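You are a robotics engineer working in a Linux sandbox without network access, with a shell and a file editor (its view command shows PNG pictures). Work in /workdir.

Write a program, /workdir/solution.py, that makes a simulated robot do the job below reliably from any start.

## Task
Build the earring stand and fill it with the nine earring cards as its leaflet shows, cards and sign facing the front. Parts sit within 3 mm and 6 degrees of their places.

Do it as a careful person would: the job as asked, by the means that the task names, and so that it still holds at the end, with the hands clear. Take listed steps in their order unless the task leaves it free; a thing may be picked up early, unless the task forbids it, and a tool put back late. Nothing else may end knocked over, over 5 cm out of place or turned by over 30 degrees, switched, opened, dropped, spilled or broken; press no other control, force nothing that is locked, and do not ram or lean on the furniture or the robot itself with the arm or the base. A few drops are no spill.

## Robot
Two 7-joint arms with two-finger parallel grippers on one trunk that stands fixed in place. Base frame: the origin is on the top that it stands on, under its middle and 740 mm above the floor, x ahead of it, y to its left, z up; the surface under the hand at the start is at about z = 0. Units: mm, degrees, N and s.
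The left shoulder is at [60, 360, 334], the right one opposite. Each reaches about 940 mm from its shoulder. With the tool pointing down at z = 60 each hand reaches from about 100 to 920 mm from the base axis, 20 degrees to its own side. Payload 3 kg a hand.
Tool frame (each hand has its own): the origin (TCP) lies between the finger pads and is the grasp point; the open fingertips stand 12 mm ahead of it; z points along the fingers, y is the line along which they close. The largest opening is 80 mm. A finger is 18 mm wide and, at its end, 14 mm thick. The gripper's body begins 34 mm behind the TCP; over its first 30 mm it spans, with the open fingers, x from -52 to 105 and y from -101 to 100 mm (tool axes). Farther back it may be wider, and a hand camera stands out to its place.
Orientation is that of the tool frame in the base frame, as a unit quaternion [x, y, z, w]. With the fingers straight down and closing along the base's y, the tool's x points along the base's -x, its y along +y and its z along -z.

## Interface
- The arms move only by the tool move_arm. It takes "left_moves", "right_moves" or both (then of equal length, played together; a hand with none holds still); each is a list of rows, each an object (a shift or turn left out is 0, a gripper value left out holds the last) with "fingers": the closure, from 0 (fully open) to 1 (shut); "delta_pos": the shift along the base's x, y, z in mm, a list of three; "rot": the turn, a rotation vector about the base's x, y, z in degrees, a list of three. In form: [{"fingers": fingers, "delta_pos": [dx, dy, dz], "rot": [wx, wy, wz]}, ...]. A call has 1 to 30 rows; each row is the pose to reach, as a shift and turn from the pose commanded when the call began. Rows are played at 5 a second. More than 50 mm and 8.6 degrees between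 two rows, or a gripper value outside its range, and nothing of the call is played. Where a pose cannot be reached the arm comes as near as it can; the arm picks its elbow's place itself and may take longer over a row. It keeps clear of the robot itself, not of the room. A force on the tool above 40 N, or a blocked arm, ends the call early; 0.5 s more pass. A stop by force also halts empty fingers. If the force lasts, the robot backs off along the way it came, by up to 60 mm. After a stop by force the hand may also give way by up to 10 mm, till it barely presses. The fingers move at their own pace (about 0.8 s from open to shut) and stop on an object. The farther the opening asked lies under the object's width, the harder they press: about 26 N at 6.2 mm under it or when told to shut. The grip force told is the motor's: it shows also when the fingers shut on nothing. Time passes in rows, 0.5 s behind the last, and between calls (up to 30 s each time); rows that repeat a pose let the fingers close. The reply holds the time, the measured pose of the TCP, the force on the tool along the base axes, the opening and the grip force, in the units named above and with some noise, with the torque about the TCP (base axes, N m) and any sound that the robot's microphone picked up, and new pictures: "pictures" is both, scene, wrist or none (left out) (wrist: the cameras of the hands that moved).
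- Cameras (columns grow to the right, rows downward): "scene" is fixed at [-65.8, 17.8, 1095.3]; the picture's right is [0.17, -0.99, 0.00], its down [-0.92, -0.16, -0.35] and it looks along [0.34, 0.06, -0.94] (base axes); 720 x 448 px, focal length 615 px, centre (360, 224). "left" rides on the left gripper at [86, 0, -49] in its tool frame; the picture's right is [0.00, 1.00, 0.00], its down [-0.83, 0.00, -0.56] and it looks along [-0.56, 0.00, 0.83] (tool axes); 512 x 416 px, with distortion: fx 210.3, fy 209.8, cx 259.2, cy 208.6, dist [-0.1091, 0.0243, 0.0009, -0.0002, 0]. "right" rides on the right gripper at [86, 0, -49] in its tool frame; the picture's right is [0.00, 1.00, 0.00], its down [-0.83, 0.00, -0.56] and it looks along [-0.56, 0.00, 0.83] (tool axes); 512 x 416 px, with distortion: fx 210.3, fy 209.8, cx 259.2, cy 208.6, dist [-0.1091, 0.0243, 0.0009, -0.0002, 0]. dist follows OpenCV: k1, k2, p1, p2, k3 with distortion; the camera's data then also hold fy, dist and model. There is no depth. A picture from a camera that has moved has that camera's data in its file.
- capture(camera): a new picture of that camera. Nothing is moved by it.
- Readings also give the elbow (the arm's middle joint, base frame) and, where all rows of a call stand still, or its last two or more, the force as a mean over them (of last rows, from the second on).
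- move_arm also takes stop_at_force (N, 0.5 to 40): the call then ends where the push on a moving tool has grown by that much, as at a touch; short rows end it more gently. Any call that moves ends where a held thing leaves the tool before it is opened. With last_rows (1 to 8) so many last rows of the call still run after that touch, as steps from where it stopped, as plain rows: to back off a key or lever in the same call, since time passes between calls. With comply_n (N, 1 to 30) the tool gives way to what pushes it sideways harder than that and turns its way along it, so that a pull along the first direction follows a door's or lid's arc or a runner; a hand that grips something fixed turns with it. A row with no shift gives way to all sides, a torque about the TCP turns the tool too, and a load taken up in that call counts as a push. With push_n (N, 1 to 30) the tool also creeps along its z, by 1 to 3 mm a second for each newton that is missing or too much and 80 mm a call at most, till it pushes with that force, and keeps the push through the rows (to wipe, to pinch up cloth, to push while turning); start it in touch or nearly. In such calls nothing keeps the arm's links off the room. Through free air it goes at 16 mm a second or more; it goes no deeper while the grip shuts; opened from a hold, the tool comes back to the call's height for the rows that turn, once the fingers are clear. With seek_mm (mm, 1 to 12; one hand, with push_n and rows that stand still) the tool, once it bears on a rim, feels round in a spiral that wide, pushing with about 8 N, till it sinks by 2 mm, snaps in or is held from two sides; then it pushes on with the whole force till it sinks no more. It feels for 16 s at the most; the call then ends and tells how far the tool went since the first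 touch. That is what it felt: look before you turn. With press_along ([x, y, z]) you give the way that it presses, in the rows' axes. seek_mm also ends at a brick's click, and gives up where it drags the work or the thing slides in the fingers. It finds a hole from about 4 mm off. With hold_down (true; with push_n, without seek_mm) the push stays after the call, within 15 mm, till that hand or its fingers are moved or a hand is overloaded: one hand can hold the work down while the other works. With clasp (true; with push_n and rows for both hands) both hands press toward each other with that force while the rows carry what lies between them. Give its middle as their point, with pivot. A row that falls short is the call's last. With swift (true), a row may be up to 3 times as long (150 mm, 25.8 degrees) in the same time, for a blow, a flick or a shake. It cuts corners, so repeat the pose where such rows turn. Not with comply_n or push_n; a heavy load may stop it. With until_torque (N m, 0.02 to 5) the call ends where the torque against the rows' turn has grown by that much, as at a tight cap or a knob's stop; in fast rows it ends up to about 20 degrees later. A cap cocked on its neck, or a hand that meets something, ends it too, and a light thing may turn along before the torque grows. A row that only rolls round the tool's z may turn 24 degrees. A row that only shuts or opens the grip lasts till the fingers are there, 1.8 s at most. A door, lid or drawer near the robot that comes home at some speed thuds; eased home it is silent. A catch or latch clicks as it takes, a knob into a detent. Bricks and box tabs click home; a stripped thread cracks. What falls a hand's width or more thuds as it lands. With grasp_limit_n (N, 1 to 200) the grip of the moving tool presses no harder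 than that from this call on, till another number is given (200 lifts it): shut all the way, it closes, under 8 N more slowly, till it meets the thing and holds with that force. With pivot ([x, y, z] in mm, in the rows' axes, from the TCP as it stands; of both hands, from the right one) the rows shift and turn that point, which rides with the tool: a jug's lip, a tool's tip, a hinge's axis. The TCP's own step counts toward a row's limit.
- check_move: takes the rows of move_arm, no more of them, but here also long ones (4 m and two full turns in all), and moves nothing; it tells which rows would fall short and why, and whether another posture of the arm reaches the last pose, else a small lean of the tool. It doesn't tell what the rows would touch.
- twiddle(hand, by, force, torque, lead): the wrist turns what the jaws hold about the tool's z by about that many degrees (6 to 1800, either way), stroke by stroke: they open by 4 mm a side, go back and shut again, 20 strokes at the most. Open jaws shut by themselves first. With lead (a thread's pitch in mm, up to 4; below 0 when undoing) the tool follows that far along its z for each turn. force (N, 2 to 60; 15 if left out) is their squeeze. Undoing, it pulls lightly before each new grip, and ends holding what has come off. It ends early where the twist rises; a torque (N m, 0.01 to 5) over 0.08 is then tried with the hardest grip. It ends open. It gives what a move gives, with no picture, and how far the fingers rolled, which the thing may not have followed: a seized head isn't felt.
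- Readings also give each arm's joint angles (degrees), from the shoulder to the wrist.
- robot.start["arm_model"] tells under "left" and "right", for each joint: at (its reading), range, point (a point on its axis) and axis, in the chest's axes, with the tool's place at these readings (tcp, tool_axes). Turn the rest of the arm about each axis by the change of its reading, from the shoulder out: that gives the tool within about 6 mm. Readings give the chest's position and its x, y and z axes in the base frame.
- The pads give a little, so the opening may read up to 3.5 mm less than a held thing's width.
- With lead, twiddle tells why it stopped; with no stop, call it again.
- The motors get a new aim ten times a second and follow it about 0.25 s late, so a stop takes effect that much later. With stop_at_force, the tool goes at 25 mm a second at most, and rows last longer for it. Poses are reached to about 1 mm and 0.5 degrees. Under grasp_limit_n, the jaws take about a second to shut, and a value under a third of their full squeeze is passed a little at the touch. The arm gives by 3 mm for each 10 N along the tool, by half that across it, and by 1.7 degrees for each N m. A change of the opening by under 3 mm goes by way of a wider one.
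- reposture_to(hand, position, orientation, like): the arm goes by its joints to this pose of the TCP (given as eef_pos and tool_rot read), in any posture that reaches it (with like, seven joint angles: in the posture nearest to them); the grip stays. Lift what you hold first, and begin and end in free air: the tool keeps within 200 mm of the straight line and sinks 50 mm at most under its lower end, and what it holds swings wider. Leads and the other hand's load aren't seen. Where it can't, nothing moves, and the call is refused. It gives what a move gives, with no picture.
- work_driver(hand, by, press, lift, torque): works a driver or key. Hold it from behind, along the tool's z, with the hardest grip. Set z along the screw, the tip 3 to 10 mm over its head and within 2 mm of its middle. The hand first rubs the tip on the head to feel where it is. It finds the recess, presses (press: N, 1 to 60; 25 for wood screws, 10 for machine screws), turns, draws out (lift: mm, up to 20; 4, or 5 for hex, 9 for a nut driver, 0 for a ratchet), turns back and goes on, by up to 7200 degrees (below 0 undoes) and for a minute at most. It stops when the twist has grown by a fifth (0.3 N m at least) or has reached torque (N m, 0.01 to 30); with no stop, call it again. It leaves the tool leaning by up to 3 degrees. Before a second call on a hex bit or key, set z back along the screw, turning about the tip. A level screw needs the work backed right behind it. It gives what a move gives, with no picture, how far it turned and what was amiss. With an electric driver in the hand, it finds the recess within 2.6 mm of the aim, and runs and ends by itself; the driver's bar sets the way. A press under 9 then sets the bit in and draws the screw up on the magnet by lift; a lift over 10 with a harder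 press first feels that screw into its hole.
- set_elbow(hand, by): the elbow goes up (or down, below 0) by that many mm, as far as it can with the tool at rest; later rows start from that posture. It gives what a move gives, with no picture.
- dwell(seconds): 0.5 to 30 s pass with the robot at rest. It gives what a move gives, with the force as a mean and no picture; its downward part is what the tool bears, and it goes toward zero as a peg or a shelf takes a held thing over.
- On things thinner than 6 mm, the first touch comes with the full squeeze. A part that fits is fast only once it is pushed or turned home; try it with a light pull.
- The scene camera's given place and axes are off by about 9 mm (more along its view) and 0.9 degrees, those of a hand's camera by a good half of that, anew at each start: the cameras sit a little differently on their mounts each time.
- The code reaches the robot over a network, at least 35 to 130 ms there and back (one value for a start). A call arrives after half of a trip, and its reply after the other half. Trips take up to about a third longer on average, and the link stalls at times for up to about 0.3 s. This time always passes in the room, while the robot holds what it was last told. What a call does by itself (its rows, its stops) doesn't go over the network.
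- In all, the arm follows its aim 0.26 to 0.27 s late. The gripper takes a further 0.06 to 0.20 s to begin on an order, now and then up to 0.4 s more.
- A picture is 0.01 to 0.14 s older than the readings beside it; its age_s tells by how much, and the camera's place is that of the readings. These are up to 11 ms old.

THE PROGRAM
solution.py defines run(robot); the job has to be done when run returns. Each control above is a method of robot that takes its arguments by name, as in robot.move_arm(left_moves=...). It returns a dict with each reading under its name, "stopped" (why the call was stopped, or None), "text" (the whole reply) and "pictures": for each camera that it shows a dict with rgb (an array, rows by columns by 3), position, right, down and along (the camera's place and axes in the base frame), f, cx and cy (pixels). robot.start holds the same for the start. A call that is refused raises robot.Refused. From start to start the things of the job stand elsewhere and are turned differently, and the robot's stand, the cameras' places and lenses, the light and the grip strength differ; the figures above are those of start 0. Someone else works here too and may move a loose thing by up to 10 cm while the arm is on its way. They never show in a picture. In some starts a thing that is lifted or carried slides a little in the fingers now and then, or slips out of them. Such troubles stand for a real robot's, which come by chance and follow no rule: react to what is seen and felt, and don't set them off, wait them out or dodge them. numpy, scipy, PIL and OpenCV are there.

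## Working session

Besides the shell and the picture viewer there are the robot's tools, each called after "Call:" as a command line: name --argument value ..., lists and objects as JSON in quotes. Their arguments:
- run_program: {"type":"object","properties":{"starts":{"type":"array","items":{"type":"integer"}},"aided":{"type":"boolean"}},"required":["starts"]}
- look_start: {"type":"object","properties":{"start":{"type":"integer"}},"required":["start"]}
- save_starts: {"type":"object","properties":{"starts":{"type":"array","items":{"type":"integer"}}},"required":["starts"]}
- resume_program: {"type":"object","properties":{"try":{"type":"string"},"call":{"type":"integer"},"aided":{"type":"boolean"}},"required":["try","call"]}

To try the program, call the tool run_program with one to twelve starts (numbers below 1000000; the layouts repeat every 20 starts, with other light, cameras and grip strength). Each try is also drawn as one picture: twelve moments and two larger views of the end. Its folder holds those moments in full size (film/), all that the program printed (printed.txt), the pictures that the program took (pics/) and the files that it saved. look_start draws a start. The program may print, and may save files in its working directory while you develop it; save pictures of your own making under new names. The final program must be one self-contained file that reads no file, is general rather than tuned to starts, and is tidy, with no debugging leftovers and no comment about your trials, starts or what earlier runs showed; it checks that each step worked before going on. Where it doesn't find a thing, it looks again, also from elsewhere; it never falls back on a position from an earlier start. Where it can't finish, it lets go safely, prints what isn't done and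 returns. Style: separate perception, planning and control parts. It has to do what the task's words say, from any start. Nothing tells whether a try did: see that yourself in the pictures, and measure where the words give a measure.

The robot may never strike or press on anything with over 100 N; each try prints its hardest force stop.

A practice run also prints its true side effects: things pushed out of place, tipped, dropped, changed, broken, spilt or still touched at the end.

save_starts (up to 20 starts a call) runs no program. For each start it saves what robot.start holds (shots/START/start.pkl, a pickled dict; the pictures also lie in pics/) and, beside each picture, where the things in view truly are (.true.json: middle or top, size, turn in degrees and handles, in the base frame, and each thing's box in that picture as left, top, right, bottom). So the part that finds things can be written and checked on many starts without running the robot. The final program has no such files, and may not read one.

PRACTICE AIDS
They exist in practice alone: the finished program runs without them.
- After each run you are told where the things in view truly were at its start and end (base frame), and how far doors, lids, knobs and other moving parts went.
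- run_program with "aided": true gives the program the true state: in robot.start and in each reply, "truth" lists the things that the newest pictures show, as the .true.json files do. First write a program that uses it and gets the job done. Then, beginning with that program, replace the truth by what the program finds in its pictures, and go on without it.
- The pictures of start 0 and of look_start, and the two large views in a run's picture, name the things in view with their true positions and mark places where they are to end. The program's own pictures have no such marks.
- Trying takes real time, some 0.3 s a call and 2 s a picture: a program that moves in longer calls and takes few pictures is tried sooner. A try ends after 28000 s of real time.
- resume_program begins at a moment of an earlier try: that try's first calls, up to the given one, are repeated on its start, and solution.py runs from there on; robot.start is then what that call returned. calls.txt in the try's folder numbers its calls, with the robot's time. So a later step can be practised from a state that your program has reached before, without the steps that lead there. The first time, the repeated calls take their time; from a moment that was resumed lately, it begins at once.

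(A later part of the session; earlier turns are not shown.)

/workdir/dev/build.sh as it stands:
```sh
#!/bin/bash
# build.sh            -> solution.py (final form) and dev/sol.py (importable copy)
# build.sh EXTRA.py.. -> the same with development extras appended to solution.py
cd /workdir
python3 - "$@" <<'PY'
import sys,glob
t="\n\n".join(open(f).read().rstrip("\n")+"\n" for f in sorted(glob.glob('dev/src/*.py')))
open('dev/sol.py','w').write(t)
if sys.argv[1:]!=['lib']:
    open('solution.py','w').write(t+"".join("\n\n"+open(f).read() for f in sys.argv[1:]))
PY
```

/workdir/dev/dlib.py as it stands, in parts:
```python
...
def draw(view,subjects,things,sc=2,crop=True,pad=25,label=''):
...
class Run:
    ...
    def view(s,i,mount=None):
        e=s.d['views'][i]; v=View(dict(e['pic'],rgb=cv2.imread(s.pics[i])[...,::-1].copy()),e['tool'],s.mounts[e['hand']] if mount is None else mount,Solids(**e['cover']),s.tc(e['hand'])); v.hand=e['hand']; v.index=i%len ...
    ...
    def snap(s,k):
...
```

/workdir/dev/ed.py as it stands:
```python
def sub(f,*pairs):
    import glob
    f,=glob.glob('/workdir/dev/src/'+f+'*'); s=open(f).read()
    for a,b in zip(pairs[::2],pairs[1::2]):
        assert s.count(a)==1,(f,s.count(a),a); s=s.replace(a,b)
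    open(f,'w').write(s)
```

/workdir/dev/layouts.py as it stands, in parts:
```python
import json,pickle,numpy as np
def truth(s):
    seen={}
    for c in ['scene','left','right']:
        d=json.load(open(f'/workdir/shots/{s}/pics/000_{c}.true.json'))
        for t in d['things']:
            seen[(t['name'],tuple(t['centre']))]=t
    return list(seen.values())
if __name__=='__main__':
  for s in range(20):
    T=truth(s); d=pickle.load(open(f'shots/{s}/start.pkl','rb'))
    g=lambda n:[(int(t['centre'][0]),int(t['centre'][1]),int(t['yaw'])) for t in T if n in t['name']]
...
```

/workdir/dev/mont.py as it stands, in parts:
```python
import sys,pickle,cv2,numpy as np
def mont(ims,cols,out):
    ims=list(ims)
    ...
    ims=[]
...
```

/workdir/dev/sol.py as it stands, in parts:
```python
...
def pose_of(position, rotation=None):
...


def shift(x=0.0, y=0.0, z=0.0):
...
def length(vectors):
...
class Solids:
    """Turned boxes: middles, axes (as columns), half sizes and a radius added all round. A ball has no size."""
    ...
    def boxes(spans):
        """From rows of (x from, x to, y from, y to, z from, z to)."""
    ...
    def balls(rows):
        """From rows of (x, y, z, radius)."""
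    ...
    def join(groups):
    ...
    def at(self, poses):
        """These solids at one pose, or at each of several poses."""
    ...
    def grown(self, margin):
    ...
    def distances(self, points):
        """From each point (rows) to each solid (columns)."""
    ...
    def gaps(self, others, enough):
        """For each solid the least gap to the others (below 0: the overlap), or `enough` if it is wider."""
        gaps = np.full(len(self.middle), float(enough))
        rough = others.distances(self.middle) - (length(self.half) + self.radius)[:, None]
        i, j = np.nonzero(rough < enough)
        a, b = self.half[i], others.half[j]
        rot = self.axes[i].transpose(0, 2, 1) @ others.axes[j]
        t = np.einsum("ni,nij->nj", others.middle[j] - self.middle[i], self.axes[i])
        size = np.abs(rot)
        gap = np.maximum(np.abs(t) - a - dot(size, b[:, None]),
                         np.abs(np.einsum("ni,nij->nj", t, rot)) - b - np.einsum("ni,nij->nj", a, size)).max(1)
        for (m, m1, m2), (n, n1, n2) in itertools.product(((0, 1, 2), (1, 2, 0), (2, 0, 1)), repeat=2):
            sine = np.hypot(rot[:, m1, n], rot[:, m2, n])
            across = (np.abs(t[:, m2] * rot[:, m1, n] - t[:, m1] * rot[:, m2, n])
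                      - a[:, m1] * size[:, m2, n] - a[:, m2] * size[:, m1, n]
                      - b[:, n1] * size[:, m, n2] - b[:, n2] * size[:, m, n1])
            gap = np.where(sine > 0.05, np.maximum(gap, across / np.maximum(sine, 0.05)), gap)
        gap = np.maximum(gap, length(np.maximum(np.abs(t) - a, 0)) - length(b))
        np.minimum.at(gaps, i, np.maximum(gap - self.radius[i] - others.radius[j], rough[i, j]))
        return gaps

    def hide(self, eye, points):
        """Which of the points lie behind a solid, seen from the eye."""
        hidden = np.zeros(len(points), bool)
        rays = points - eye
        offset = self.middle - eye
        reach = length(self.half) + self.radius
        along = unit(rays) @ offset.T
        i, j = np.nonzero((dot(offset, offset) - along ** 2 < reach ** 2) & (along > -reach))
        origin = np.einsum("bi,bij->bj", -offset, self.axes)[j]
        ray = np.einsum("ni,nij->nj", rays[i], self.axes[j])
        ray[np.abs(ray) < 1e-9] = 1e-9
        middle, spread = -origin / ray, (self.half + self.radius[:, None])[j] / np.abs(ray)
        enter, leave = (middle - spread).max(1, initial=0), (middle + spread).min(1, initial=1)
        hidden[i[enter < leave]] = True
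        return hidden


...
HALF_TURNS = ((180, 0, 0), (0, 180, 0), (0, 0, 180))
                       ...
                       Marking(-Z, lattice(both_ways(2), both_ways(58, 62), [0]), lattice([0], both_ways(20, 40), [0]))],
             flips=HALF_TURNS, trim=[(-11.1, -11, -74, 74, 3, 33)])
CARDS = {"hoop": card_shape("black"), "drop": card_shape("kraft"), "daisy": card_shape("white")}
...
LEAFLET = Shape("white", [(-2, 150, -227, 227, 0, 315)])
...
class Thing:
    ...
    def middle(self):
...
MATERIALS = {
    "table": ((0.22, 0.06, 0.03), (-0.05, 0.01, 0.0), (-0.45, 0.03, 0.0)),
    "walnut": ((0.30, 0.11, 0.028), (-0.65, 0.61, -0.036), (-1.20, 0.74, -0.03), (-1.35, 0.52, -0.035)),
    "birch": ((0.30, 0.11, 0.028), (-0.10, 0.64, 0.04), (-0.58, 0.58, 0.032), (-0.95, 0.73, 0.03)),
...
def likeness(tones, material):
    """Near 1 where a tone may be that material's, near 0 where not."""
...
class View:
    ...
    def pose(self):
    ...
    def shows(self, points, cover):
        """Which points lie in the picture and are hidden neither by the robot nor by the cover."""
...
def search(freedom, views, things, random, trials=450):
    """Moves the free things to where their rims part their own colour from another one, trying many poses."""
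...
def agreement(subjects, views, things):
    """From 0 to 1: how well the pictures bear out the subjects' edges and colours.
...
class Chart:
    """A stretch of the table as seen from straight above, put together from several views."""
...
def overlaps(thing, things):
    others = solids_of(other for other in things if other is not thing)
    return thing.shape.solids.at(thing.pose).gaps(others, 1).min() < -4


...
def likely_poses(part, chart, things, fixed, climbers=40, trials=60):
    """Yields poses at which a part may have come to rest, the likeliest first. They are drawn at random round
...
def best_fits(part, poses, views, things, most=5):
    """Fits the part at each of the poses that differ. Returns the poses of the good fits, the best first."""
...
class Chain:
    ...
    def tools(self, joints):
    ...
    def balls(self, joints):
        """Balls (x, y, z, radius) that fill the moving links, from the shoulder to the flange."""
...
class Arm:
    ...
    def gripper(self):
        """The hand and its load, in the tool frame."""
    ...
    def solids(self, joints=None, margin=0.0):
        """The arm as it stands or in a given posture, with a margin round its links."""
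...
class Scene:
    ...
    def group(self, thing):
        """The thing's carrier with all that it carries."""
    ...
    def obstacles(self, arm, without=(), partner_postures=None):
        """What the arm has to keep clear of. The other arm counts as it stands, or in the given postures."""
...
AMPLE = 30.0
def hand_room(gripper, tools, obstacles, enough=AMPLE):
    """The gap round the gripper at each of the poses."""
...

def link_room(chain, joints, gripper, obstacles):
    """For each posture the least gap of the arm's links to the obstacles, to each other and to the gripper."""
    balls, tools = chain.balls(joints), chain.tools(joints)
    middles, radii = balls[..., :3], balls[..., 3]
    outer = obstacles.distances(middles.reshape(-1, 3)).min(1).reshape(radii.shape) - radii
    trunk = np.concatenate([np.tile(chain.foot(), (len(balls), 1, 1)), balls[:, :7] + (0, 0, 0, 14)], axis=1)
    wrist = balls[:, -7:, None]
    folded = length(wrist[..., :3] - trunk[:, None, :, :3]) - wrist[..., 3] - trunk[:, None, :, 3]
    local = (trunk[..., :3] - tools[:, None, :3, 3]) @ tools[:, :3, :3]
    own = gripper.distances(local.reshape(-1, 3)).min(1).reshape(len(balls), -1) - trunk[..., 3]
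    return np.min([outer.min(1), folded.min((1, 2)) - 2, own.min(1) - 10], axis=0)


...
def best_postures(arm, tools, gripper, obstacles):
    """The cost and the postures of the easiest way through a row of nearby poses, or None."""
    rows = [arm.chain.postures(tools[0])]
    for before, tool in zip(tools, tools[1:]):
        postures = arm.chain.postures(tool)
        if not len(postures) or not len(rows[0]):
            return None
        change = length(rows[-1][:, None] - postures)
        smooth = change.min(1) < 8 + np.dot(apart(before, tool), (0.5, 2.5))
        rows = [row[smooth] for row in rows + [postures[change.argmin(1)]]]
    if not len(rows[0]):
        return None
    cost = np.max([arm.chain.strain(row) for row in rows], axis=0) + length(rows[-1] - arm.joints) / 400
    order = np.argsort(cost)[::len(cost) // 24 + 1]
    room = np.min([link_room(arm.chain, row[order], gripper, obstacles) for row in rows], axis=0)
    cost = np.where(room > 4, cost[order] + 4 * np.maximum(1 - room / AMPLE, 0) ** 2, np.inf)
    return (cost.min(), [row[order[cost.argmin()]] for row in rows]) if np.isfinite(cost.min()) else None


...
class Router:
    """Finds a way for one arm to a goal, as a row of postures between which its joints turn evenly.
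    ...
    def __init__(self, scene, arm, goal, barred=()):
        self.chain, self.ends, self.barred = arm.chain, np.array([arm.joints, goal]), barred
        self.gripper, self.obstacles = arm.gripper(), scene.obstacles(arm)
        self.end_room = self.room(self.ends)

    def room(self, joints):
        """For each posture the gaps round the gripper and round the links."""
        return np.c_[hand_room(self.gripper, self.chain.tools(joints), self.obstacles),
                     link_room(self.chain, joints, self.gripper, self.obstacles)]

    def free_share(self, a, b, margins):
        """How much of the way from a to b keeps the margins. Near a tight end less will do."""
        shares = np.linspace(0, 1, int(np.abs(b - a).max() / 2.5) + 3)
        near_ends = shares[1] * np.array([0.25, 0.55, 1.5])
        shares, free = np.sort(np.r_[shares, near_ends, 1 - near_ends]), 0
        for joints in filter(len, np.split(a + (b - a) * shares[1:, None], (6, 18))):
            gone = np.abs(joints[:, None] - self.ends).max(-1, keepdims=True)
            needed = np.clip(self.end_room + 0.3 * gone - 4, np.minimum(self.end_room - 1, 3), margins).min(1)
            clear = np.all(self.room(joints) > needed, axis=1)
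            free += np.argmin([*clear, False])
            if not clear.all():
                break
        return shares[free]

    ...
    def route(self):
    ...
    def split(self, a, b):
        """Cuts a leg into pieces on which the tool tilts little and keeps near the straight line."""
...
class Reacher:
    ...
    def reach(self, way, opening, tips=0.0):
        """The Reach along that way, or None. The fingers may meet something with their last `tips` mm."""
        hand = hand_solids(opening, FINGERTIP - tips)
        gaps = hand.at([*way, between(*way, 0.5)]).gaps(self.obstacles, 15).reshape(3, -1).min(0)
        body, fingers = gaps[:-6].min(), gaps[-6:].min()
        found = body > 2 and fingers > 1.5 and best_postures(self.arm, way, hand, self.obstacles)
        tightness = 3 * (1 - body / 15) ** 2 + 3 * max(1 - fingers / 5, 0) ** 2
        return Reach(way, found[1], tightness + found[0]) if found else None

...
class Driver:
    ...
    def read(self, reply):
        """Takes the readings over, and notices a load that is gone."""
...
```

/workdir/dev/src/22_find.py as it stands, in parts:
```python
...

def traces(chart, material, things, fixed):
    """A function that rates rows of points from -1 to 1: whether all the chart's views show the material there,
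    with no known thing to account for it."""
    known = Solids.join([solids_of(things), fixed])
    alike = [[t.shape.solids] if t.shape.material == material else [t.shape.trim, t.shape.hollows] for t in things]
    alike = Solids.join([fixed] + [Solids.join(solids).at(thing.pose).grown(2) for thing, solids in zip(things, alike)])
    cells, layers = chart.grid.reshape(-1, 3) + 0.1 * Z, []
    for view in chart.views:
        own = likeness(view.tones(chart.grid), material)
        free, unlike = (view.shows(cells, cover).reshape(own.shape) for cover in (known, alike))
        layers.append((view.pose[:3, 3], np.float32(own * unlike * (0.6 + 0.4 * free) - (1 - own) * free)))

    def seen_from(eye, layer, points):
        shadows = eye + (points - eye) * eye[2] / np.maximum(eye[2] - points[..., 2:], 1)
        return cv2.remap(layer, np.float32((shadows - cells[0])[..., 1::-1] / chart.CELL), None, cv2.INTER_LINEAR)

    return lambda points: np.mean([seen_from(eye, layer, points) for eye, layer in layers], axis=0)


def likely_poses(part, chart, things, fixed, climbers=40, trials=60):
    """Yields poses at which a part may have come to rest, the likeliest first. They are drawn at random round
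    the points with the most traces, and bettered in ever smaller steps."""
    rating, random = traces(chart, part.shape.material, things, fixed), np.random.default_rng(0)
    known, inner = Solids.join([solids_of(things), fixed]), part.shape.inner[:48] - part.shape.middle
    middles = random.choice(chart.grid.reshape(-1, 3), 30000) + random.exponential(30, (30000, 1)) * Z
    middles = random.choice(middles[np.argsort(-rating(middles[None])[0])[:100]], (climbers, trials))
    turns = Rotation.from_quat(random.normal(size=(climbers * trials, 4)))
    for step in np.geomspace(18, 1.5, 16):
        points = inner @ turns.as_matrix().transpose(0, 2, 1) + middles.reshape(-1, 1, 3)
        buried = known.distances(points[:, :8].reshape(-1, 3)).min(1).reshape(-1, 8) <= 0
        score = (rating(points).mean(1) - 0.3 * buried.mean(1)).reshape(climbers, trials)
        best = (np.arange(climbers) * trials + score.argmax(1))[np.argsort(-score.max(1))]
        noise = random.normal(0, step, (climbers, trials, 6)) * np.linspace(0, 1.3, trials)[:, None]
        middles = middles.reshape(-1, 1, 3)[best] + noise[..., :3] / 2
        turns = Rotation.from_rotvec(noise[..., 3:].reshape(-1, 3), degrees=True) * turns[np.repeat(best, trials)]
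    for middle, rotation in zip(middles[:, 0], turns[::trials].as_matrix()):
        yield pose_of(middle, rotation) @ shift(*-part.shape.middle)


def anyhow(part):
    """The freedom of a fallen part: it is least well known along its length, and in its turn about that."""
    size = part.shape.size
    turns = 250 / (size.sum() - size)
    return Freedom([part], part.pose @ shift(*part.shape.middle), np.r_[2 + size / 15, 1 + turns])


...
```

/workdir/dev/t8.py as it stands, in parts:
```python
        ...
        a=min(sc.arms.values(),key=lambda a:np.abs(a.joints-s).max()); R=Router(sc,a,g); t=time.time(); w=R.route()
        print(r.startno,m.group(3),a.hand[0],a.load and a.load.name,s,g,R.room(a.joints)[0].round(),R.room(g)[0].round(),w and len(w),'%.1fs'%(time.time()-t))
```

```bash
cd /workdir && n=$(grep -n "NOTE found post" runs/030_start58/dbg.txt | head -1 | cut -d: -f1); sed -n "$((n-2)),$((n+22))p" runs/030_start58/dbg.txt | grep -v "glide\|flips" | cut -c1-200; n=$(grep -n "NOTE injected" runs/030_start47/dbg.txt | head -1 | cut -d: -f1); sed -n "$((n+2)),$((n+16))p" runs/030_start47/dbg.txt | cut -c1-150;  n=$(grep -n "NOTE injected" runs/030_start50/dbg.txt | head -1 | cut -d: -f1); sed -n "$((n+2)),$((n+14))p" runs/030_start50/dbg.txt | cut -c1-150; tail -8 runs/030_start50/dbg.txt | cut -c1-150; dev/py - <<'E'
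from dlib import *
ims=[]
for n,call in (('30_47',129),('30_50',893),('30_58',1065)):
    r=Run(n); i=next(i for i,v in enumerate(r.d['views']) if v['call']>call)
    ims+=[cv2.resize(draw(r.view(k),[],[],sc=1,label=f'{n} {k}'),None,fx=.8,fy=.8,interpolation=cv2.INTER_AREA) for k in range(i,i+4)]
mont(ims,4,'/workdir/view/a.png')
for c in r.d['calls'][1122:1150]:
    if c['k']=='reposture_to': h=c['kw']['hand']; print(c['n'],h,np.round(c['kw']['like']),np.round(c['after'][h]),np.round(c['kw']['position']),c['stopped'] and 'STOP')
E
```

```text
 fit172 post [129, 130, 131, 132] [1.33 -0.45 43.58 -7.75 -4.44 -2.13] agree 0.90 doubt 3.50
 fit173 post [133, 134, 135, 129, 130, 131, 132] [0.18 0.02 0.2 -0.12 -0.04 0.25] agree 0.90 doubt 1.39
NOTE found post [335.3 -141.8 100.3] x [-0.95 0.12 0.28] z [-0.1 -0.99 0.08] call 1100 t 1750 snap 73
NOTE truly [335.0, -142.0, 100.0] -169.0 95 off 0
NOTE not seated [-54.31 42.81 85.5 84.09 -14.41 6.68]
 FETCH post [345.55 -36.69 91.5 ] right grasp [-4.33 -2.5 106. ] [0.81 0.47 -0.34] w12 r0 cost 2.5 [32. 32. -16. 127. 44. 97. 99.] call 1100 t 1750 snap 74
 fit174 post [136] [0.28 -0.14 -0. 0. -0. 0.11] agree 0.92 doubt 1.35
 grip 10.7 F [-1.6, 0.3, 1.7] [0.08, 0.02, 0.04]
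 DELIVER right cost 3.2 [16. 42. 12. 101. 21. 102. -159.] call 1118 t 1781 snap 75
NOTE unlike 1125 [21. 27. -4. 112. 35. 112. 8.] [21. 24. -3. 113. 33. 110. 12.]
STOPPED 1136 reposture_to stopped (right hand): the force on the tool passed its limit at 40 N (the readings are from after the stop); the commanded pose is now the measured one
TROUBLE in deliver the right arm was stopped on its way snap 76
 DELIVER right cost 2.7 [16. 42. 12. 101. 21. 102. -159.] call 1137 t 1804 snap 77
STOPPED 1138 reposture_to stopped (right hand): the force on the tool passed its limit at 61 N (the readings are from after the stop); the commanded pose is now the measured one
TROUBLE in deliver the right arm was stopped on its way snap 78
 HANDOVER from right grasp [0. 0. 196.] [0. 0. -1.] w12 r0 at [436.35 -33.34 284.46] cost 0.4 1.2 call 1139 t 1807 snap 79
 fit175 post [137, 138] [-19.22 0.04 -4.1 -0.02 10.86 0.04] agree 0.92 doubt 0.73
 HANDOVER from right grasp [0. 0. 196.] [0. 0. -1.] w12 r0 at [512.39 -47.01 202.2 ] cost 0.4 2.0 call 1148 t 1818 snap 80
 fit176 post [139, 140] [-0.01 0.08 0.26 -0.01 -0.16 -0.05] agree 0.91 doubt 0.67
 fit177 post [140, 141, 142] [-0.18 -0. 0.31 -0.01 0.01 0.03] agree 0.90 doubt 0.62
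 grip 11.1 F [0.0, -0.2, 1.0] [0.02, -0.01, -0.04]
NOTE find_fallen cheek [346.67 -165.74 60.01] call 129 t 205 snap 7
 fit54 cheek [23, 24, 25, 26] [0. 0. 0. 0. 0. 0.] agree 0.28 doubt 2.10
 fit55 cheek [23, 24, 25, 26] [0. 0. 0. 0. 0. 0.] agree 0.43 doubt 2.02
 fit56 cheek [23, 24, 25, 26] [-30.44 -1.68 -18.47 5.61 4.27 0.75] agree 0.59 doubt 1.44
 fit57 cheek [23, 24, 25, 26] [-3.06 -0.22 -1.27 -0.12 -1.03 0.72] agree 0.56 doubt 1.55
 fit58 cheek [23, 24, 25, 26] [0. 0. 0. 0. 0. 0.] agree 0.51 doubt 1.68
 fit59 cheek [23, 24, 25, 26] [-10.46 1. -43.26 -1.14 2.62 -3.92] agree 0.65 doubt 1.70
 fit60 cheek [23, 24, 25, 26] [-1.37 0.18 -3.51 0.94 0.01 0.59] agree 0.64 doubt 1.73
 fit61 cheek [23, 24, 25, 26, 27, 28, 29, 30] [0. 0. 0. 0. 0. 0.] agree 0.31 doubt 1.53
 fit62 cheek [23, 24, 25, 26, 27, 28, 29, 30] [0. 0. 0. 0. 0. 0.] agree 0.48 doubt 1.76
 fit63 cheek [23, 24, 25, 26, 27, 28, 29, 30] [-10.82 1.97 -3.87 -1.01 1.23 -2.19] agree 0.59 doubt 1.15
 fit64 cheek [23, 24, 25, 26, 27, 28, 29, 30] [0. 0. 0. 0. 0. 0.] agree 0.51 doubt 1.16
 fit65 cheek [23, 24, 25, 26, 27, 28, 29, 30] [0. 0. 0. 0. 0. 0.] agree 0.53 doubt 1.17
 fit66 cheek [23, 24, 25, 26, 27, 28, 29, 30] [0. 0. 0. 0. 0. 0.] agree 0.47 doubt 1.23
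TROUBLE in find_fallen the cheek is not to be found snap 8
NOTE find_fallen sign [443.69 256.23 20.16] call 893 t 1424 snap 61
 fit176 sign [117, 118, 119, 120] [0. 0. 0. 0. 0. 0.] agree 0.50 doubt 1.08
 fit177 sign [117, 118, 119, 120] [0. 0. 0. 0. 0. 0.] agree 0.00 doubt 14.75
 fit178 sign [117, 118, 119, 120] [2.43 -4.86 4.94 3.62 -2.58 -0.42] agree 0.58 doubt 0.86
 fit179 sign [117, 118, 119, 120] [-3.08 17.94 -2.47 -0.04 -10.74 0.21] agree 0.61 doubt 0.90
 fit180 sign [117, 118, 119, 120] [4.42 -6.25 1.65 -2.91 18.4 3.66] agree 0.65 doubt 0.89
 fit181 sign [117, 118, 119, 120, 121, 122, 123, 124] [-17.29 2.64 -4.42 7.06 -19.8 15.21] agree 0.70 doubt 0.78
 fit182 sign [117, 118, 119, 120, 121, 122, 123, 124] [0. 0. 0. 0. 0. 0.] agree 0.20 doubt 1.80
 fit183 sign [117, 118, 119, 120, 121, 122, 123, 124] [-3.17 6.54 -1.16 1.66 -22.09 1.86] agree 0.70 doubt 0.73
 fit184 sign [117, 118, 119, 120, 121, 122, 123, 124] [-2.49 -13.51 -1.33 1.37 -5.09 0.54] agree 0.66 doubt 0.80
 fit185 sign [117, 118, 119, 120, 121, 122, 123, 124] [1.15 10.54 -1.62 -1.15 -8.52 7.89] agree 0.68 doubt 0.75
TROUBLE in find_fallen the sign is not to be found snap 62
NOTE find_fallen sign [443.69 256.23 20.16] call 926 t 1480 snap 63
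 fit198 sign [133, 134, 135, 136] [0.25 9.37 -0.4 -0.77 -28.98 2.65] agree 0.92 doubt 0.63
 fit199 sign [137, 138, 139, 133, 134, 135, 136] [0.06 -0.05 -0. -0.03 -0.28 0. ] agree 0.90 doubt 0.44
 flips sign [133, 134, 135, 136] [0.14 0.03 -0.77 -0.65]
NOTE found sign [427.3 260.9 11.1] x [-0.01 -0. 1. ] z [-0.99 -0.16 -0.01] call 1007 t 1626 snap 66
NOTE truly [427.0, 261.0, 11.0] -81.0 90 off 0
NOTE not seated [44.25 283.67 -186.77 7.15 -90.28 7.09]
TROUBLE in fill the sign could not be set in snap 67
END cpu 126 s, 140 views, 1009 calls, t 1633
1123 right [ 23.  28.  -9. 114.  36. 110.  40.] [ 24.  27.  -9. 115.  36. 109.  41.] [ 398. -136.  194.] None
1124 right [ 22.  27.  -6. 113.  36. 111.  24.] [ 22.  25.  -6. 114.  35. 109.  27.] [ 399. -130.  205.] None
1125 right [ 21.  27.  -4. 112.  35. 112.   8.] [ 21.  24.  -3. 113.  33. 110.  12.] [ 401. -124.  215.] None
1126 right [ 20.  26.  -2. 111.  34. 113.  -7.] [ 18.  25.   0. 111.  33. 111.  -6.] [ 402. -118.  226.] None
1127 right [ 19.  26.   1. 109.  33. 114. -23.] [ 18.  26.   1. 110.  33. 114. -23.] [ 403. -112.  237.] None
1128 right [ 17.  26.   3. 108.  32. 115. -39.] [ 16.  26.   4. 108.  32. 115. -39.] [ 404. -107.  248.] None
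1129 right [ 16.  25.   5. 107.  31. 116. -54.] [ 14.  25.   7. 107.  31. 116. -54.] [ 404. -102.  260.] None
1130 right [ 15.  25.   7. 106.  30. 117. -70.] [ 15.  25.   7. 105.  30. 117. -70.] [405. -98. 271.] None
1131 right [ 14.  24.  10. 104.  29. 118. -86.] [ 13.  24.  10. 104.  29. 118. -86.] [405. -93. 283.] None
1132 right [  13.   24.   12.  103.   29.  119. -102.] [  12.   24.   13.  103.   28.  119. -101.] [405. -90. 295.] None
1133 right [  11.   23.   14.  102.   28.  120. -118.] [  10.   24.   16.  102.   27.  120. -117.] [405. -86. 307.] None
1134 right [  10.   23.   16.  100.   27.  121. -133.] [   8.   23.   19.  101.   26.  120. -133.] [405. -83. 320.] None
1135 right [   9.   22.   19.   99.   26.  122. -149.] [   6.   23.   22.   99.   25.  122. -148.] [405. -79. 332.] None
1136 right [  14.   38.   14.  103.   21.  104. -157.] [  12.   33.   16.  100.   23.  112. -154.] [405. -79. 152.] STOP
1137 right [   6.   23.   22.   99.   25.  122. -148.] [   5.   23.   23.   99.   25.  121. -148.] [406. -79. 333.] None
1138 right [  14.   38.   14.  103.   21.  104. -157.] [  12.   32.   17.  102.   22.  109. -153.] [405. -79. 152.] STOP
1139 right [   5.   23.   23.   99.   25.  121. -148.] [   4.   23.   24.   99.   25.  121. -147.] [406. -79. 333.] None
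1140 right [  14.   16.   16.  108.   24.  103. -134.] [  13.   16.   17.  108.   24.  103. -134.] [403. -54. 293.] None
1141 right [  24.    8.    9.  118.   24.   85. -120.] [  22.    8.   10.  117.   23.   84. -120.] [412. -41. 272.] None
1142 right [ 43.  -7.  -6. 136.  22.  48. -93.] [ 39.  -7.  -3. 136.  23.  48. -93.] [436. -33. 284.] None
1143 left [  7. -27.   2. 112.  28.  91. -72.] [  6. -28.   3. 112.  28.  91. -73.] [441. 194. 590.] None
1144 left [  13.  -10.    5.  130.   56.   72. -115.] [  14.  -10.    4.  130.   56.   72. -115.] [471.  74. 380.] None
1149 left [  7. -27.   2. 112.  28.  91. -72.] [  6. -28.   3. 112.  28.  91. -73.] [442. 197. 590.] None
1150 left [  0. -45.   0.  95.   0. 110. -30.] [  1. -45.  -0.  95.  -0. 110. -30.] [290. 360. 761.] None
```

View /workdir/view/a.png

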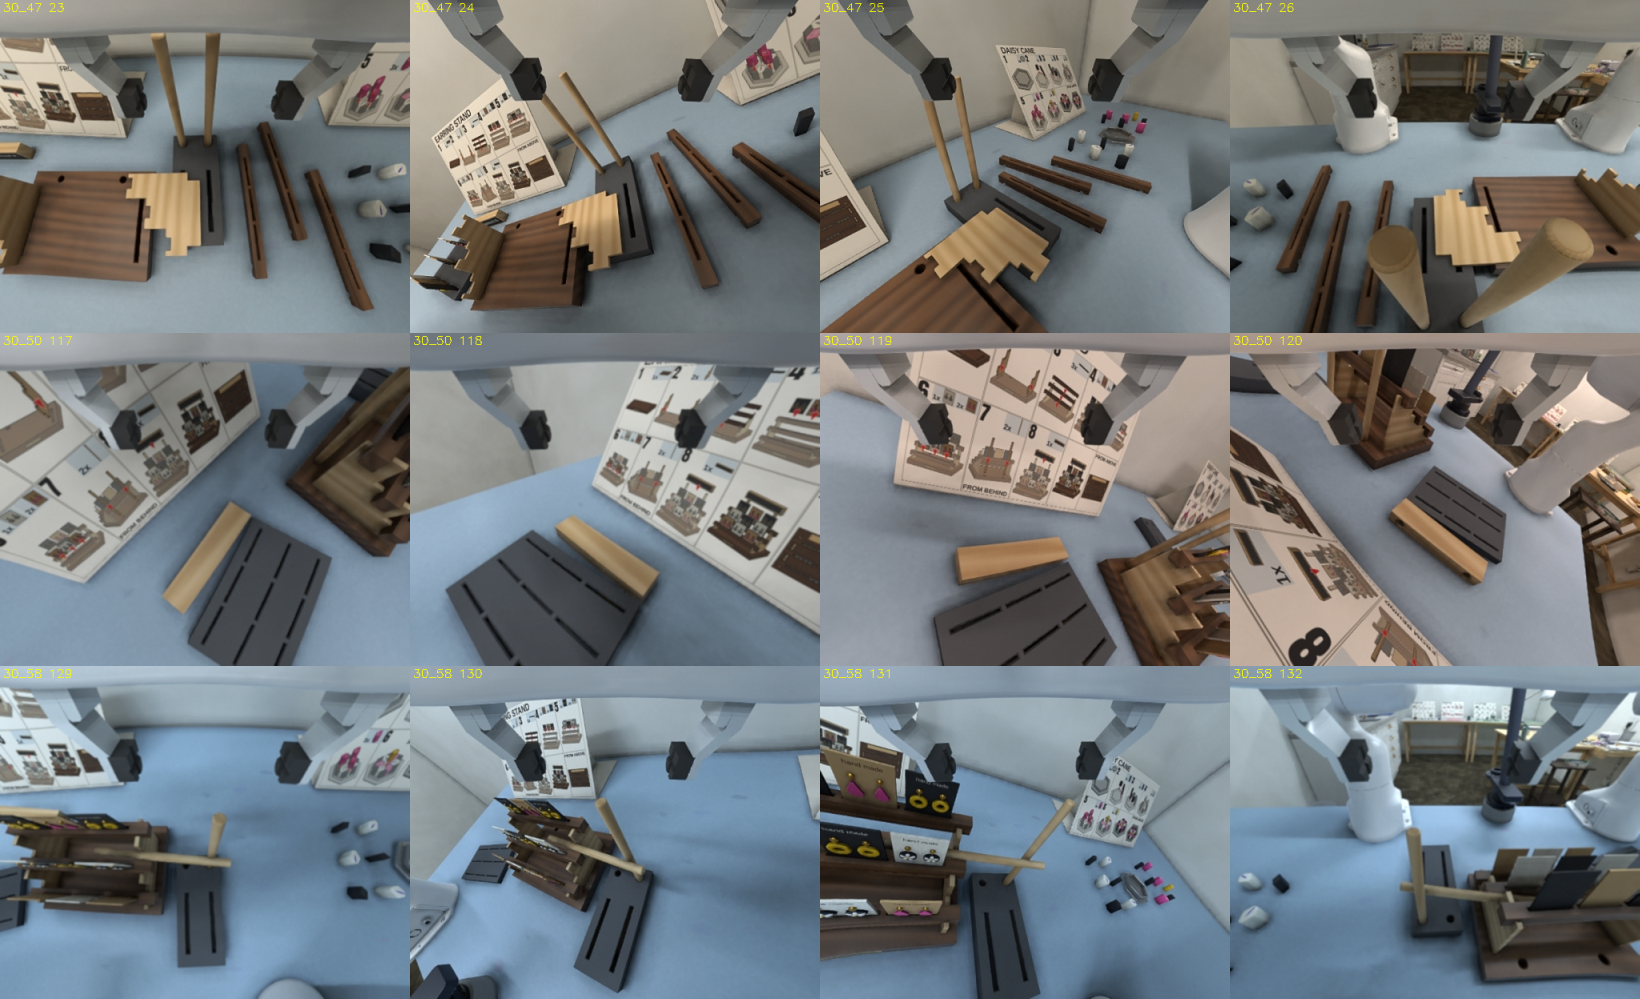

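```bash
cd /workdir && grep -n "\.gaps(\|link_room(" dev/src/*.py | cut -c1-150; dev/py - <<'E'
from ed import sub
sub('00','''        """For each solid the least gap to the others (below 0: the overlap), or `enough` if it is wider."""
        gaps = np.full(len(self.middle), float(enough))
        rough = others.distances(self.middle) - (length(self.half) + self.radius)[:, None]
        i, j = np.nonzero(rough < enough)
''','''        """From each solid (rows) to each of the others (columns): below 0 the overlap, and `enough` at the most."""
        gaps = others.distances(self.middle) - (length(self.half) + self.radius)[:, None]
        i, j = np.nonzero(gaps < enough)
''','''        np.minimum.at(gaps, i, np.maximum(gap - self.radius[i] - others.radius[j], rough[i, j]))
        return gaps
''','''        gaps[i, j] = np.maximum(gaps[i, j], gap - self.radius[i] - others.radius[j])
        return np.minimum(gaps, enough)
''')
sub('22','.gaps(others, 1).min() < -4','.gaps(others, 1).min(initial=0) < -4')
sub('34','.gaps(self.obstacles, 15).reshape(3, -1).min(0)','.gaps(self.obstacles, 15).min(1).reshape(3, -1).min(0)')
sub('31','''def link_room(chain, joints, gripper, obstacles):
    """For each posture the least gap of the arm's links to the obstacles, to each other and to the gripper."""''',
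'''def link_gaps(chain, joints, gripper, obstacles):
    """For each posture the gaps of the arm's links to each obstacle, to each other and to the gripper."""''',
'''    middles, radii = balls[..., :3], balls[..., 3]
    outer = obstacles.distances(middles.reshape(-1, 3)).min(1).reshape(radii.shape) - radii
''','''    outer = obstacles.distances(balls[..., :3].reshape(-1, 3)).reshape(*balls.shape[:2], -1) - balls[..., 3:]
''','''    return np.min([outer.min(1), folded.min((1, 2)) - 2, own.min(1) - 10], axis=0)''','''    return np.c_[outer.min(1), folded.min((1, 2)) - 2, own.min(1) - 10]''',
'''    own = gripper.distances(local.reshape(-1, 3)).min(1).reshape(len(balls), -1) - trunk[..., 3]''',
'''    own = gripper.distances(local.reshape(-1, 3)).reshape(*trunk.shape[:2], -1) - trunk[..., 3:]''',
'''    room = np.min([link_room(arm.chain, row[order], gripper, obstacles) for row in rows], axis=0)''',
'''    room = np.min([link_gaps(arm.chain, row[order], gripper, obstacles) for row in rows], axis=(0, 2))''',
'''        self.end_room = self.room(self.ends)

    def room(self, joints):
        """For each posture the gaps round the gripper and round the links."""
        return np.c_[hand_room(self.gripper, self.chain.tools(joints), self.obstacles),
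                     link_room(self.chain, joints, self.gripper, self.obstacles)]

    def free_share(self, a, b, margins):
        """How much of the way from a to b keeps the margins. Near a tight end less will do."""
''','''        self.end_gaps = [np.minimum(gaps, np.maximum(gaps.min(1, keepdims=True), 4)) for gaps in self.gaps(self.ends)]

    def gaps(self, joints):
        """The gripper's and the links' gaps to each obstacle, for each posture."""
        hand = self.gripper.at(self.chain.tools(joints)).gaps(self.obstacles, AMPLE)
        return hand.reshape(len(joints), -1, hand.shape[1]).min(1), link_gaps(self.chain, joints, self.gripper, self.obstacles)

    def are_clear(self, joints, margins):
        """Which postures keep the margins. Near a tight end less will do, and next to nothing only
        toward those obstacles that are as close at that end."""
        gone = np.abs(joints[:, None] - self.ends).max(-1, keepdims=True)
        return np.all([np.all(gaps > np.clip(end + 0.3 * gone - 4, np.minimum(end - 1, 3), margin).min(1), axis=1)
                       for gaps, end, margin in zip(self.gaps(joints), self.end_gaps, margins)], axis=0)

    def free_share(self, a, b, margins):
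        """How much of the way from a to b keeps the margins."""
''','''            gone = np.abs(joints[:, None] - self.ends).max(-1, keepdims=True)
            needed = np.clip(self.end_room + 0.3 * gone - 4, np.minimum(self.end_room - 1, 3), margins).min(1)
            clear = np.all(self.room(joints) > needed, axis=1)
''','''            clear = self.are_clear(joints, margins)
''')
E
dev/build.sh lib; sed -i 's/R.room(a.joints)\[0\].round(),R.room(g)\[0\].round()/np.round([x.min(1) for x in R.end_gaps]).T.ravel()/' dev/t8.py; dev/py - <<'E'
from dlib import *
r=Run('30_48'); sc,_,_=r.snap(9); a=sc.arms['left']; t=time.time()
R=Router(sc,a,np.array(r.d['calls'][176]['kw']['like'])); w=R.route(); print(time.time()-t,a.chain.tools(w)[:,:3,3].round().tolist())
E
python3 - <<'E'
import glob,re
# real slides: fits of a held part that moved by more than 2.5 (mm or degrees)
for f in sorted(glob.glob('/workdir/runs/0[23]*/dbg.txt')):
    st=''
    for l in open(f):
        if re.match(' (FETCH|DELIVER|HANDOVER)|NOTE (find|exam)|==',l): st=l.split()[0]+l.split()[1]
        if 'LOWER True' in l: st=''
        m=re.match(r' fit\d+ (\D+) \[[^\]]*\] \[([^\]]*)\] agree (\S+)',l)
        if m and st.startswith(('DELIV','HANDO','NOTEexam')) and m.group(1) not in('base',):
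            v=list(map(float,m.group(2).split()))
            if max(map(abs,v))>3: print(f.split('/')[3],st,m.group(1),v,m.group(3))
E
```

```text
dev/src/22_find.py:133:    return thing.shape.solids.at(thing.pose).gaps(others, 1).min() < -4
dev/src/31_routes.py:6:    return gripper.at(tools).gaps(obstacles, enough).reshape(len(tools), -1).min(1)
dev/src/31_routes.py:9:def link_room(chain, joints, gripper, obstacles):
dev/src/31_routes.py:41:    room = np.min([link_room(arm.chain, row[order], gripper, obstacles) for row in rows], axis=0)
dev/src/31_routes.py:77:                     link_room(self.chain, joints, self.gripper, self.obstacles)]
dev/src/34_transfers.py:40:        gaps = hand.at([*way, between(*way, 0.5)]).gaps(self.obstacles, 15).reshape(3, -1).min(0)
0.13615822792053223 [[397.0, -262.0, 349.0], [413.0, -109.0, 532.0], [353.0, -163.0, 389.0], [288.0, -182.0, 274.0], [255.0, -109.0, 113.0], [275.0, -20.0, 96.0]]
024_start43 DELIVERright cheek [2.44, -0.04, 19.69, -0.18, -0.13, 0.12] 0.93
024_start51 DELIVERright hoop card [4.01, -0.11, 11.94, 0.17, 0.21, -1.58] 0.64
024_start51 DELIVERright daisy card [0.1, 0.05, 3.91, -0.05, -0.2, 0.05] 0.85
024_start54 DELIVERleft drop card [-6.16, -0.33, -1.61, 0.24, 2.15, 0.14] 0.75
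027_start46 DELIVERleft rail [-2.01, -0.27, 1.95, 0.26, 22.69, 0.66] 0.75
027_start51 DELIVERright daisy card [1.22, 0.16, 6.06, -0.18, 2.22, 0.49] 0.90
027_start51 NOTEexamine daisy card [-0.51, 0.04, 3.82, 0.11, -2.22, 0.08] 0.92
027_start51 DELIVERright sign [0.17, 0.09, 3.09, -0.4, 0.1, 0.06] 0.93
027_start52 HANDOVERfrom daisy card [-1.27, -0.05, 1.07, -0.14, 5.15, 0.13] 0.70
030_start58 HANDOVERfrom post [-19.22, 0.04, -4.1, -0.02, 10.86, 0.04] 0.92
030_start58 DELIVERleft post [-1.22, -0.07, -1.64, 0.12, -31.61, 0.07] 0.77
030_start58 DELIVERleft post [0.97, -0.1, 0.58, -0.19, -31.63, -0.38] 0.70
030_start58 DELIVERleft post [0.58, -0.09, -0.0, 0.21, -3.15, 0.48] 0.82
```

```bash
cd /workdir && cat > dev/t19.py <<'E'
# replay all logged find_fallen first looks: t19.py run-globs
from dlib import *
import re
def cases(pats,per=3):
    for pat in pats:
        for d in sorted(glob.glob('runs/'+pat)):
            L=open(d+'/dbg.txt').read().splitlines(); r=None; seen={}
            for i,l in enumerate(L):
                if not l.startswith('NOTE find_fallen'): continue
                key=l.split('call')[0]; seen[key]=seen.get(key,0)+1
                f=next((x for x in L[i+1:i+40] if x.startswith(' fit')),None)
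                if seen[key]>per or not f: continue
                r=r or Run(d[6:8]+'_'+d.split('start')[1])
                yield r,int(l.split()[-1]),np.array(re.search(r'\[(.*?)\]',l).group(1).split(),float),eval(re.search(r'\[.*?\]',f).group(0))
if __name__=='__main__':
  n=[0]; _l=sol.locate
  def loc(*a,**k): n[0]+=1; return _l(*a,**k)
  sol.locate=loc
  for r,snap,mid,vs in cases(sys.argv[1:]):
    sc,_,_=r.snap(snap); V=[r.view(i) for i in vs]; part=min(sc.things,key=lambda t:length(t.middle-mid))
    others=[t for t in sc.things if t is not part]; t=time.time(); n[0]=0
    chart=Chart(V,part.middle[:2]-288,part.middle[:2]+288)
    F=best_fits(part,likely_poses(part,chart,others,sc.fixtures),V,sc.things); t=time.time()-t
    T=[x['centre'] for k,T in r.d['truth'] if k==vs[0] for x in T if all(w in x['name'] for w in part.name.split())]
    if F: part.pose=F[0]
    print(r.dir[-11:],snap,part.name,'t %.1f fits %d'%(t,n[0]),len(F) and 'agree %.2f off %.0f'%(agreement([part],V,sc.things),length(part.middle-T).min()))
E
dev/py dev/t19.py '027*' '029*' '030_start47' '030_start5*'
```

```text
027_start42 4 cheek t 2.6 fits 6 agree 0.92 off 1
027_start46 9 rail t 1.5 fits 2 agree 0.93 off 1
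027_start46 13 rail t 1.5 fits 2 agree 0.92 off 1
027_start46 18 rail t 1.2 fits 1 agree 0.94 off 1
027_start49 23 rail t 1.2 fits 1 agree 0.93 off 0
027_start51 34 hoop card t 2.1 fits 5 0
027_start52 22 rail t 1.1 fits 1 agree 0.93 off 1
027_start52 51 daisy card t 1.2 fits 2 agree 0.94 off 2
027_start52 64 daisy card t 2.5 fits 6 agree 0.67 off 7
027_start52 66 daisy card t 2.6 fits 6 agree 0.75 off 2
029_start52 52 drop card t 2.6 fits 7 0
029_start52 54 drop card t 2.7 fits 7 0
029_start52 56 drop card t 2.4 fits 6 0
029_start52 77 drop card t 1.5 fits 2 agree 0.91 off 1
030_start47 7 cheek t 3.6 fits 9 0
030_start47 9 cheek t 2.4 fits 5 0
030_start47 11 cheek t 2.5 fits 5 0
030_start50 61 sign t 2.3 fits 5 agree 0.93 off 0
030_start50 63 sign t 2.3 fits 5 0
030_start50 65 sign t 1.3 fits 1 agree 0.92 off 0
030_start56 41 hoop card t 2.7 fits 8 agree 0.82 off 225
030_start56 51 daisy card t 2.0 fits 5 0
030_start56 60 drop card t 2.1 fits 6 0
030_start56 79 drop card t 1.8 fits 5 0
030_start58 6 cheek t 2.2 fits 4 agree 0.91 off 0
030_start58 49 drop card t 2.5 fits 7 0
030_start58 58 drop card t 2.0 fits 5 0
030_start58 72 post t 1.6 fits 3 agree 0.90 off 1
030_start59 7 cheek t 2.2 fits 4 agree 0.91 off 0
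030_start59 61 post t 2.4 fits 5 0
```

```bash
cd /workdir && sed -n '4,$p' dev/src/20_views.py
```

```text
GIVEN_MOUNT = shift(86, 0, -49.3) @ turn(z=90) @ turn(x=-34.23)

# A tone is a colour told against the table's, in logarithms: lightness, warmth and greenness.
# Each material has a spread, and its tones from full light to deep shade.
TO_TONE = np.array([[1 / 3, 1 / 3, 1 / 3], [1, 0, -1], [-0.5, 1, -0.5]], np.float32)
MATERIALS = {
    "table": ((0.22, 0.06, 0.03), (-0.05, 0.01, 0.0), (-0.45, 0.03, 0.0)),
    "walnut": ((0.30, 0.11, 0.028), (-0.65, 0.61, -0.036), (-1.20, 0.74, -0.03), (-1.35, 0.52, -0.035)),
    "birch": ((0.30, 0.11, 0.028), (-0.10, 0.64, 0.04), (-0.58, 0.58, 0.032), (-0.95, 0.73, 0.03)),
    "grey": ((0.30, 0.07, 0.035), (-0.72, 0.19, -0.015), (-1.28, 0.19, -0.02)),
    "black": ((0.30, 0.10, 0.045), (-1.12, 0.23, -0.02), (-1.50, 0.23, -0.02), (-1.90, 0.28, -0.02)),
    "kraft": ((0.30, 0.13, 0.032), (-0.45, 0.71, 0.04), (-1.05, 0.73, 0.035)),
    "white": ((0.30, 0.08, 0.03), (0.05, 0.28, 0.0), (-0.52, 0.29, 0.0), (-0.70, 0.41, 0.0)),
}


def likeness(tones, material):
    """Near 1 where a tone may be that material's, near 0 where not."""
    spread, *means = np.float32(MATERIALS[material])
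    misses = ((tones - mean) / spread for mean in means)
    return 1 / (1 + (np.min([dot(miss, miss) for miss in misses], axis=0) / 2.5) ** 3)


def contrast(tones, others):
    """From 0 to 1: how clearly the tones differ from the others."""
    return np.minimum(length((tones - others) * np.float32((2.0, 3.5, 6.0))), 1)


def table_colour_in(picture):
    """The logarithm of the table's colour. The table is the bluest thing in the room."""
    logs = np.log(picture["rgb"][::4, ::4].reshape(-1, 3) + np.float32(10))
    blueness = logs[:, 2] - logs[:, 0]
    return np.median(logs[blueness > np.percentile(blueness, 97) - 0.07], axis=0)


@dataclass(eq=False)
class View:
    """A picture of a hand camera. All views of one camera share its mount, which is refined in place;
    `slack` takes up what is left of this view's pose error, and `cover` is the robot as it stood.
    `table_colour` is given as that camera usually shows it, and is then adapted to the picture's exposure."""
    picture: dict
    tool: np.ndarray
    mount: np.ndarray
    cover: Solids
    table_colour: np.ndarray
    slack: np.ndarray = field(default_factory=shift)

    def __post_init__(self):
        lighter = np.mean(table_colour_in(self.picture) - self.table_colour)
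        self.table_colour = self.table_colour + np.clip(lighter / 2, -0.15, 0.3)

    @property
    def pose(self):
        return self.tool @ self.mount @ self.slack

    def pixels(self, points):
        """Where the points show; far outside the picture if they lie outside the lens's field."""
        lens = self.picture
        local = carry(inverse(self.pose).astype(points.dtype), points)
        depth = np.maximum(local[..., 2], 1e-3)
        x, y = np.clip(local[..., 0] / depth, -3, 3), np.clip(local[..., 1] / depth, -3, 3)
        k1, k2, p1, p2, k3 = map(float, lens["dist"])
        r = x * x + y * y
        gain = 1 + r * (k1 + r * (k2 + r * k3))
        u = (x * gain + 2 * p1 * x * y + p2 * (r + 2 * x * x)) * lens["f"] + lens["cx"] - 0.5
        v = (y * gain + 2 * p2 * x * y + p1 * (r + 2 * y * y)) * lens["fy"] + lens["cy"] - 0.5
        return np.stack([np.where(r < 4, u, -999), v], -1)

    def frames(self, pixels, border=6):
        rows, columns = self.picture["rgb"].shape[:2]
        return np.all((pixels > border) & (pixels < (columns - 1 - border, rows - 1 - border)), axis=-1)

    def shows(self, points, cover):
        """Which points lie in the picture and are hidden neither by the robot nor by the cover."""
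        shown = self.frames(self.pixels(points))
        shown[shown] = ~Solids.join([self.cover.grown(2.5), cover]).hide(self.pose[:3, 3], points[shown])
        return shown

    def colours(self, pixels, method=cv2.INTER_LINEAR):
        if not pixels.size:
            return np.zeros(pixels.shape[:-1] + (3,), np.float32)
        grid = pixels.reshape(len(pixels), -1, 2).astype(np.float32)
        colours = cv2.remap(self.picture["rgb"].astype(np.float32), grid, None, method, borderMode=cv2.BORDER_REPLICATE)
        return np.maximum(colours, 0).reshape(pixels.shape[:-1] + (3,))

    def tones_of(self, colours):
        return (np.log(colours + 10) - self.table_colour) @ TO_TONE.T

    def tones(self, points):
        return self.tones_of(self.colours(self.pixels(points)))
```

```bash
cd /workdir && dev/py - <<'E'
from ed import sub
import re
sub('00','''    def hide(self, eye, points):
        """Which of the points lie behind a solid, seen from the eye."""
        hidden = np.zeros(len(points), bool)
''','''    def hide(self, eye, points):
        """Which of the points lie behind a solid, seen from the eye."""
        return self.free_shares(eye, points) < 1

    def free_shares(self, eye, points):
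        """How much of the line from the eye to each point lies before the first solid."""
        shares = np.ones(len(points))
''','''        hidden[i[enter < leave]] = True
        return hidden
''','''        np.minimum.at(shares, i[enter < leave], enter[enter < leave])
        return shares
''')
f='/workdir/dev/src/22_find.py'; s=open(f).read()
a=s.index('def traces('); b=s.index('def anyhow(')
s=s[:a]+'''def traces(chart, material, things, fixed):
    """A function that rates rows of points from -1 to 1: whether all the chart's views show the material there,
    rather than what lies behind. A view in which a point is hidden has no say."""
    backdrops = [("table", Solids.boxes([])), (None, fixed)]
    for thing in things:
        shape = thing.shape
        backdrops += [(None if shape is LEAFLET else shape.material, shape.solids.at(thing.pose).grown(1)),
                      (None, Solids.join([shape.trim, shape.hollows]).at(thing.pose).grown(1.2))]
    cells, layers = chart.grid.reshape(-1, 3) + 0.1 * Z, []
    for view in chart.views:
        eye, tones = view.pose[:3, 3], view.tones(chart.grid).reshape(-1, 3)
        shares = np.array([solids.free_shares(eye, cells) for _, solids in backdrops])
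        likenesses = {other: likeness(tones, other) for other in MATERIALS}
        usual = np.choose(shares.argmin(0), [likenesses.get(other, 1.0) for other, _ in backdrops])
        say = view.shows(cells, Solids.boxes([])) * (likenesses[material] * (2 - 0.9 * usual) - 1)
        layers.append((eye, np.float32(np.c_[say, eye[2] * (1 - shares.min(0))]).reshape(*chart.grid.shape[:2], 2)))

    def seen_from(eye, layer, points):
        shadows = eye + (points - eye) * eye[2] / np.maximum(eye[2] - points[..., 2:], 1)
        seen = cv2.remap(layer, np.float32((shadows - cells[0])[..., 1::-1] / chart.CELL), None, cv2.INTER_LINEAR)
        return seen[..., 0] * (points[..., 2] > seen[..., 1] - 2)

    return lambda points: np.mean([seen_from(eye, layer, points) for eye, layer in layers], axis=0)


def likely_poses(part, chart, things, fixed, climbers=60, trials=50):
    """Yields poses at which a part may have come to rest, the likeliest first. They are drawn at random round
    the points with the most traces, most of them with one face down, and bettered in ever smaller steps."""
    shape, rating, random = part.shape, traces(chart, part.shape.material, things, fixed), np.random.default_rng(0)
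    skin = shape.edges.point - shape.edges.normals.sum(1) * np.minimum(shape.size / 2, 2.5)
    probes = np.r_[random.choice(skin, 36), shape.inner[:12]] - shape.middle
    middles = random.choice(chart.grid.reshape(-1, 3), (300, 300)) + random.exponential(40, (300, 300, 1)) * Z
    middles = random.choice(middles.reshape(-1, 3)[np.argsort(-rating(middles).ravel())[:100]], (climbers, trials))
    turns = (Rotation.from_rotvec(random.uniform(0, 7, (climbers * trials, 1)) * Z)
             * Rotation.create_group("O")[random.integers(24, size=climbers * trials)])
    for step in np.geomspace(24, 1.5, 20):
        points = probes @ turns.as_matrix().transpose(0, 2, 1) + middles.reshape(-1, 1, 3)
        score = rating(points).mean(1).reshape(climbers, trials)
        best = (np.arange(climbers) * trials + score.argmax(1))[np.argsort(-score.max(1))]
        noise = random.normal(0, step, (climbers, trials, 6)) * np.linspace(0, 1.3, trials)[:, None]
        middles = middles.reshape(-1, 1, 3)[best] + noise[..., :3] / 2
        turns = Rotation.from_rotvec(noise[..., 3:].reshape(-1, 3), degrees=True) * turns[np.repeat(best, trials)]
    for middle, rotation in zip(middles[:, 0], turns[::trials].as_matrix()):
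        yield pose_of(middle, rotation) @ shift(*-shape.middle)


'''+s[b:]
open(f,'w').write(s)
sub('10',"flips=HALF_TURNS, trim=[(-11.1","flips=HALF_TURNS, near_flips=[(0, 90, 0)], trim=[(-11.1")
E
dev/build.sh lib; dev/py dev/t19.py '027*' '029*' '030_start47' '030_start5*' | cut -c2-3,10- | paste - -
```

```text
2742 4 cheek t 1.4 fits 2 agree 0.93 off 1	2746 9 rail t 1.3 fits 2 agree 0.93 off 1
2746 13 rail t 0.9 fits 1 agree 0.92 off 1	2746 18 rail t 1.0 fits 1 agree 0.94 off 1
2749 23 rail t 1.3 fits 2 agree 0.93 off 0	2751 34 hoop card t 2.5 fits 9 agree 0.64 off 135
2752 22 rail t 1.3 fits 2 agree 0.93 off 1	2752 51 daisy card t 1.2 fits 2 agree 0.94 off 2
2752 64 daisy card t 1.4 fits 2 agree 0.90 off 1	2752 66 daisy card t 1.2 fits 2 agree 0.90 off 1
2952 52 drop card t 2.0 fits 5 0	2952 54 drop card t 2.2 fits 6 0
2952 56 drop card t 2.5 fits 7 agree 0.57 off 127	2952 77 drop card t 1.2 fits 2 agree 0.91 off 2
3047 7 cheek t 2.4 fits 5 0	3047 9 cheek t 1.3 fits 2 agree 0.96 off 1
3047 11 cheek t 2.4 fits 5 0	3050 61 sign t 1.2 fits 2 agree 0.93 off 0
3050 63 sign t 1.2 fits 2 agree 0.87 off 0	3050 65 sign t 1.2 fits 2 agree 0.90 off 0
3056 41 hoop card t 2.7 fits 8 agree 0.81 off 225	3056 51 daisy card t 2.1 fits 5 0
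3056 60 drop card t 2.1 fits 6 agree 0.68 off 137	3056 79 drop card t 2.5 fits 6 agree 0.83 off 2
3058 6 cheek t 1.8 fits 4 agree 0.90 off 0	3058 49 drop card t 2.0 fits 5 0
3058 58 drop card t 1.3 fits 2 agree 0.89 off 2	3058 72 post t 1.6 fits 3 agree 0.89 off 1
3059 7 cheek t 1.6 fits 2 agree 0.93 off 0	3059 61 post t 1.1 fits 1 agree 0.90 off 1
```

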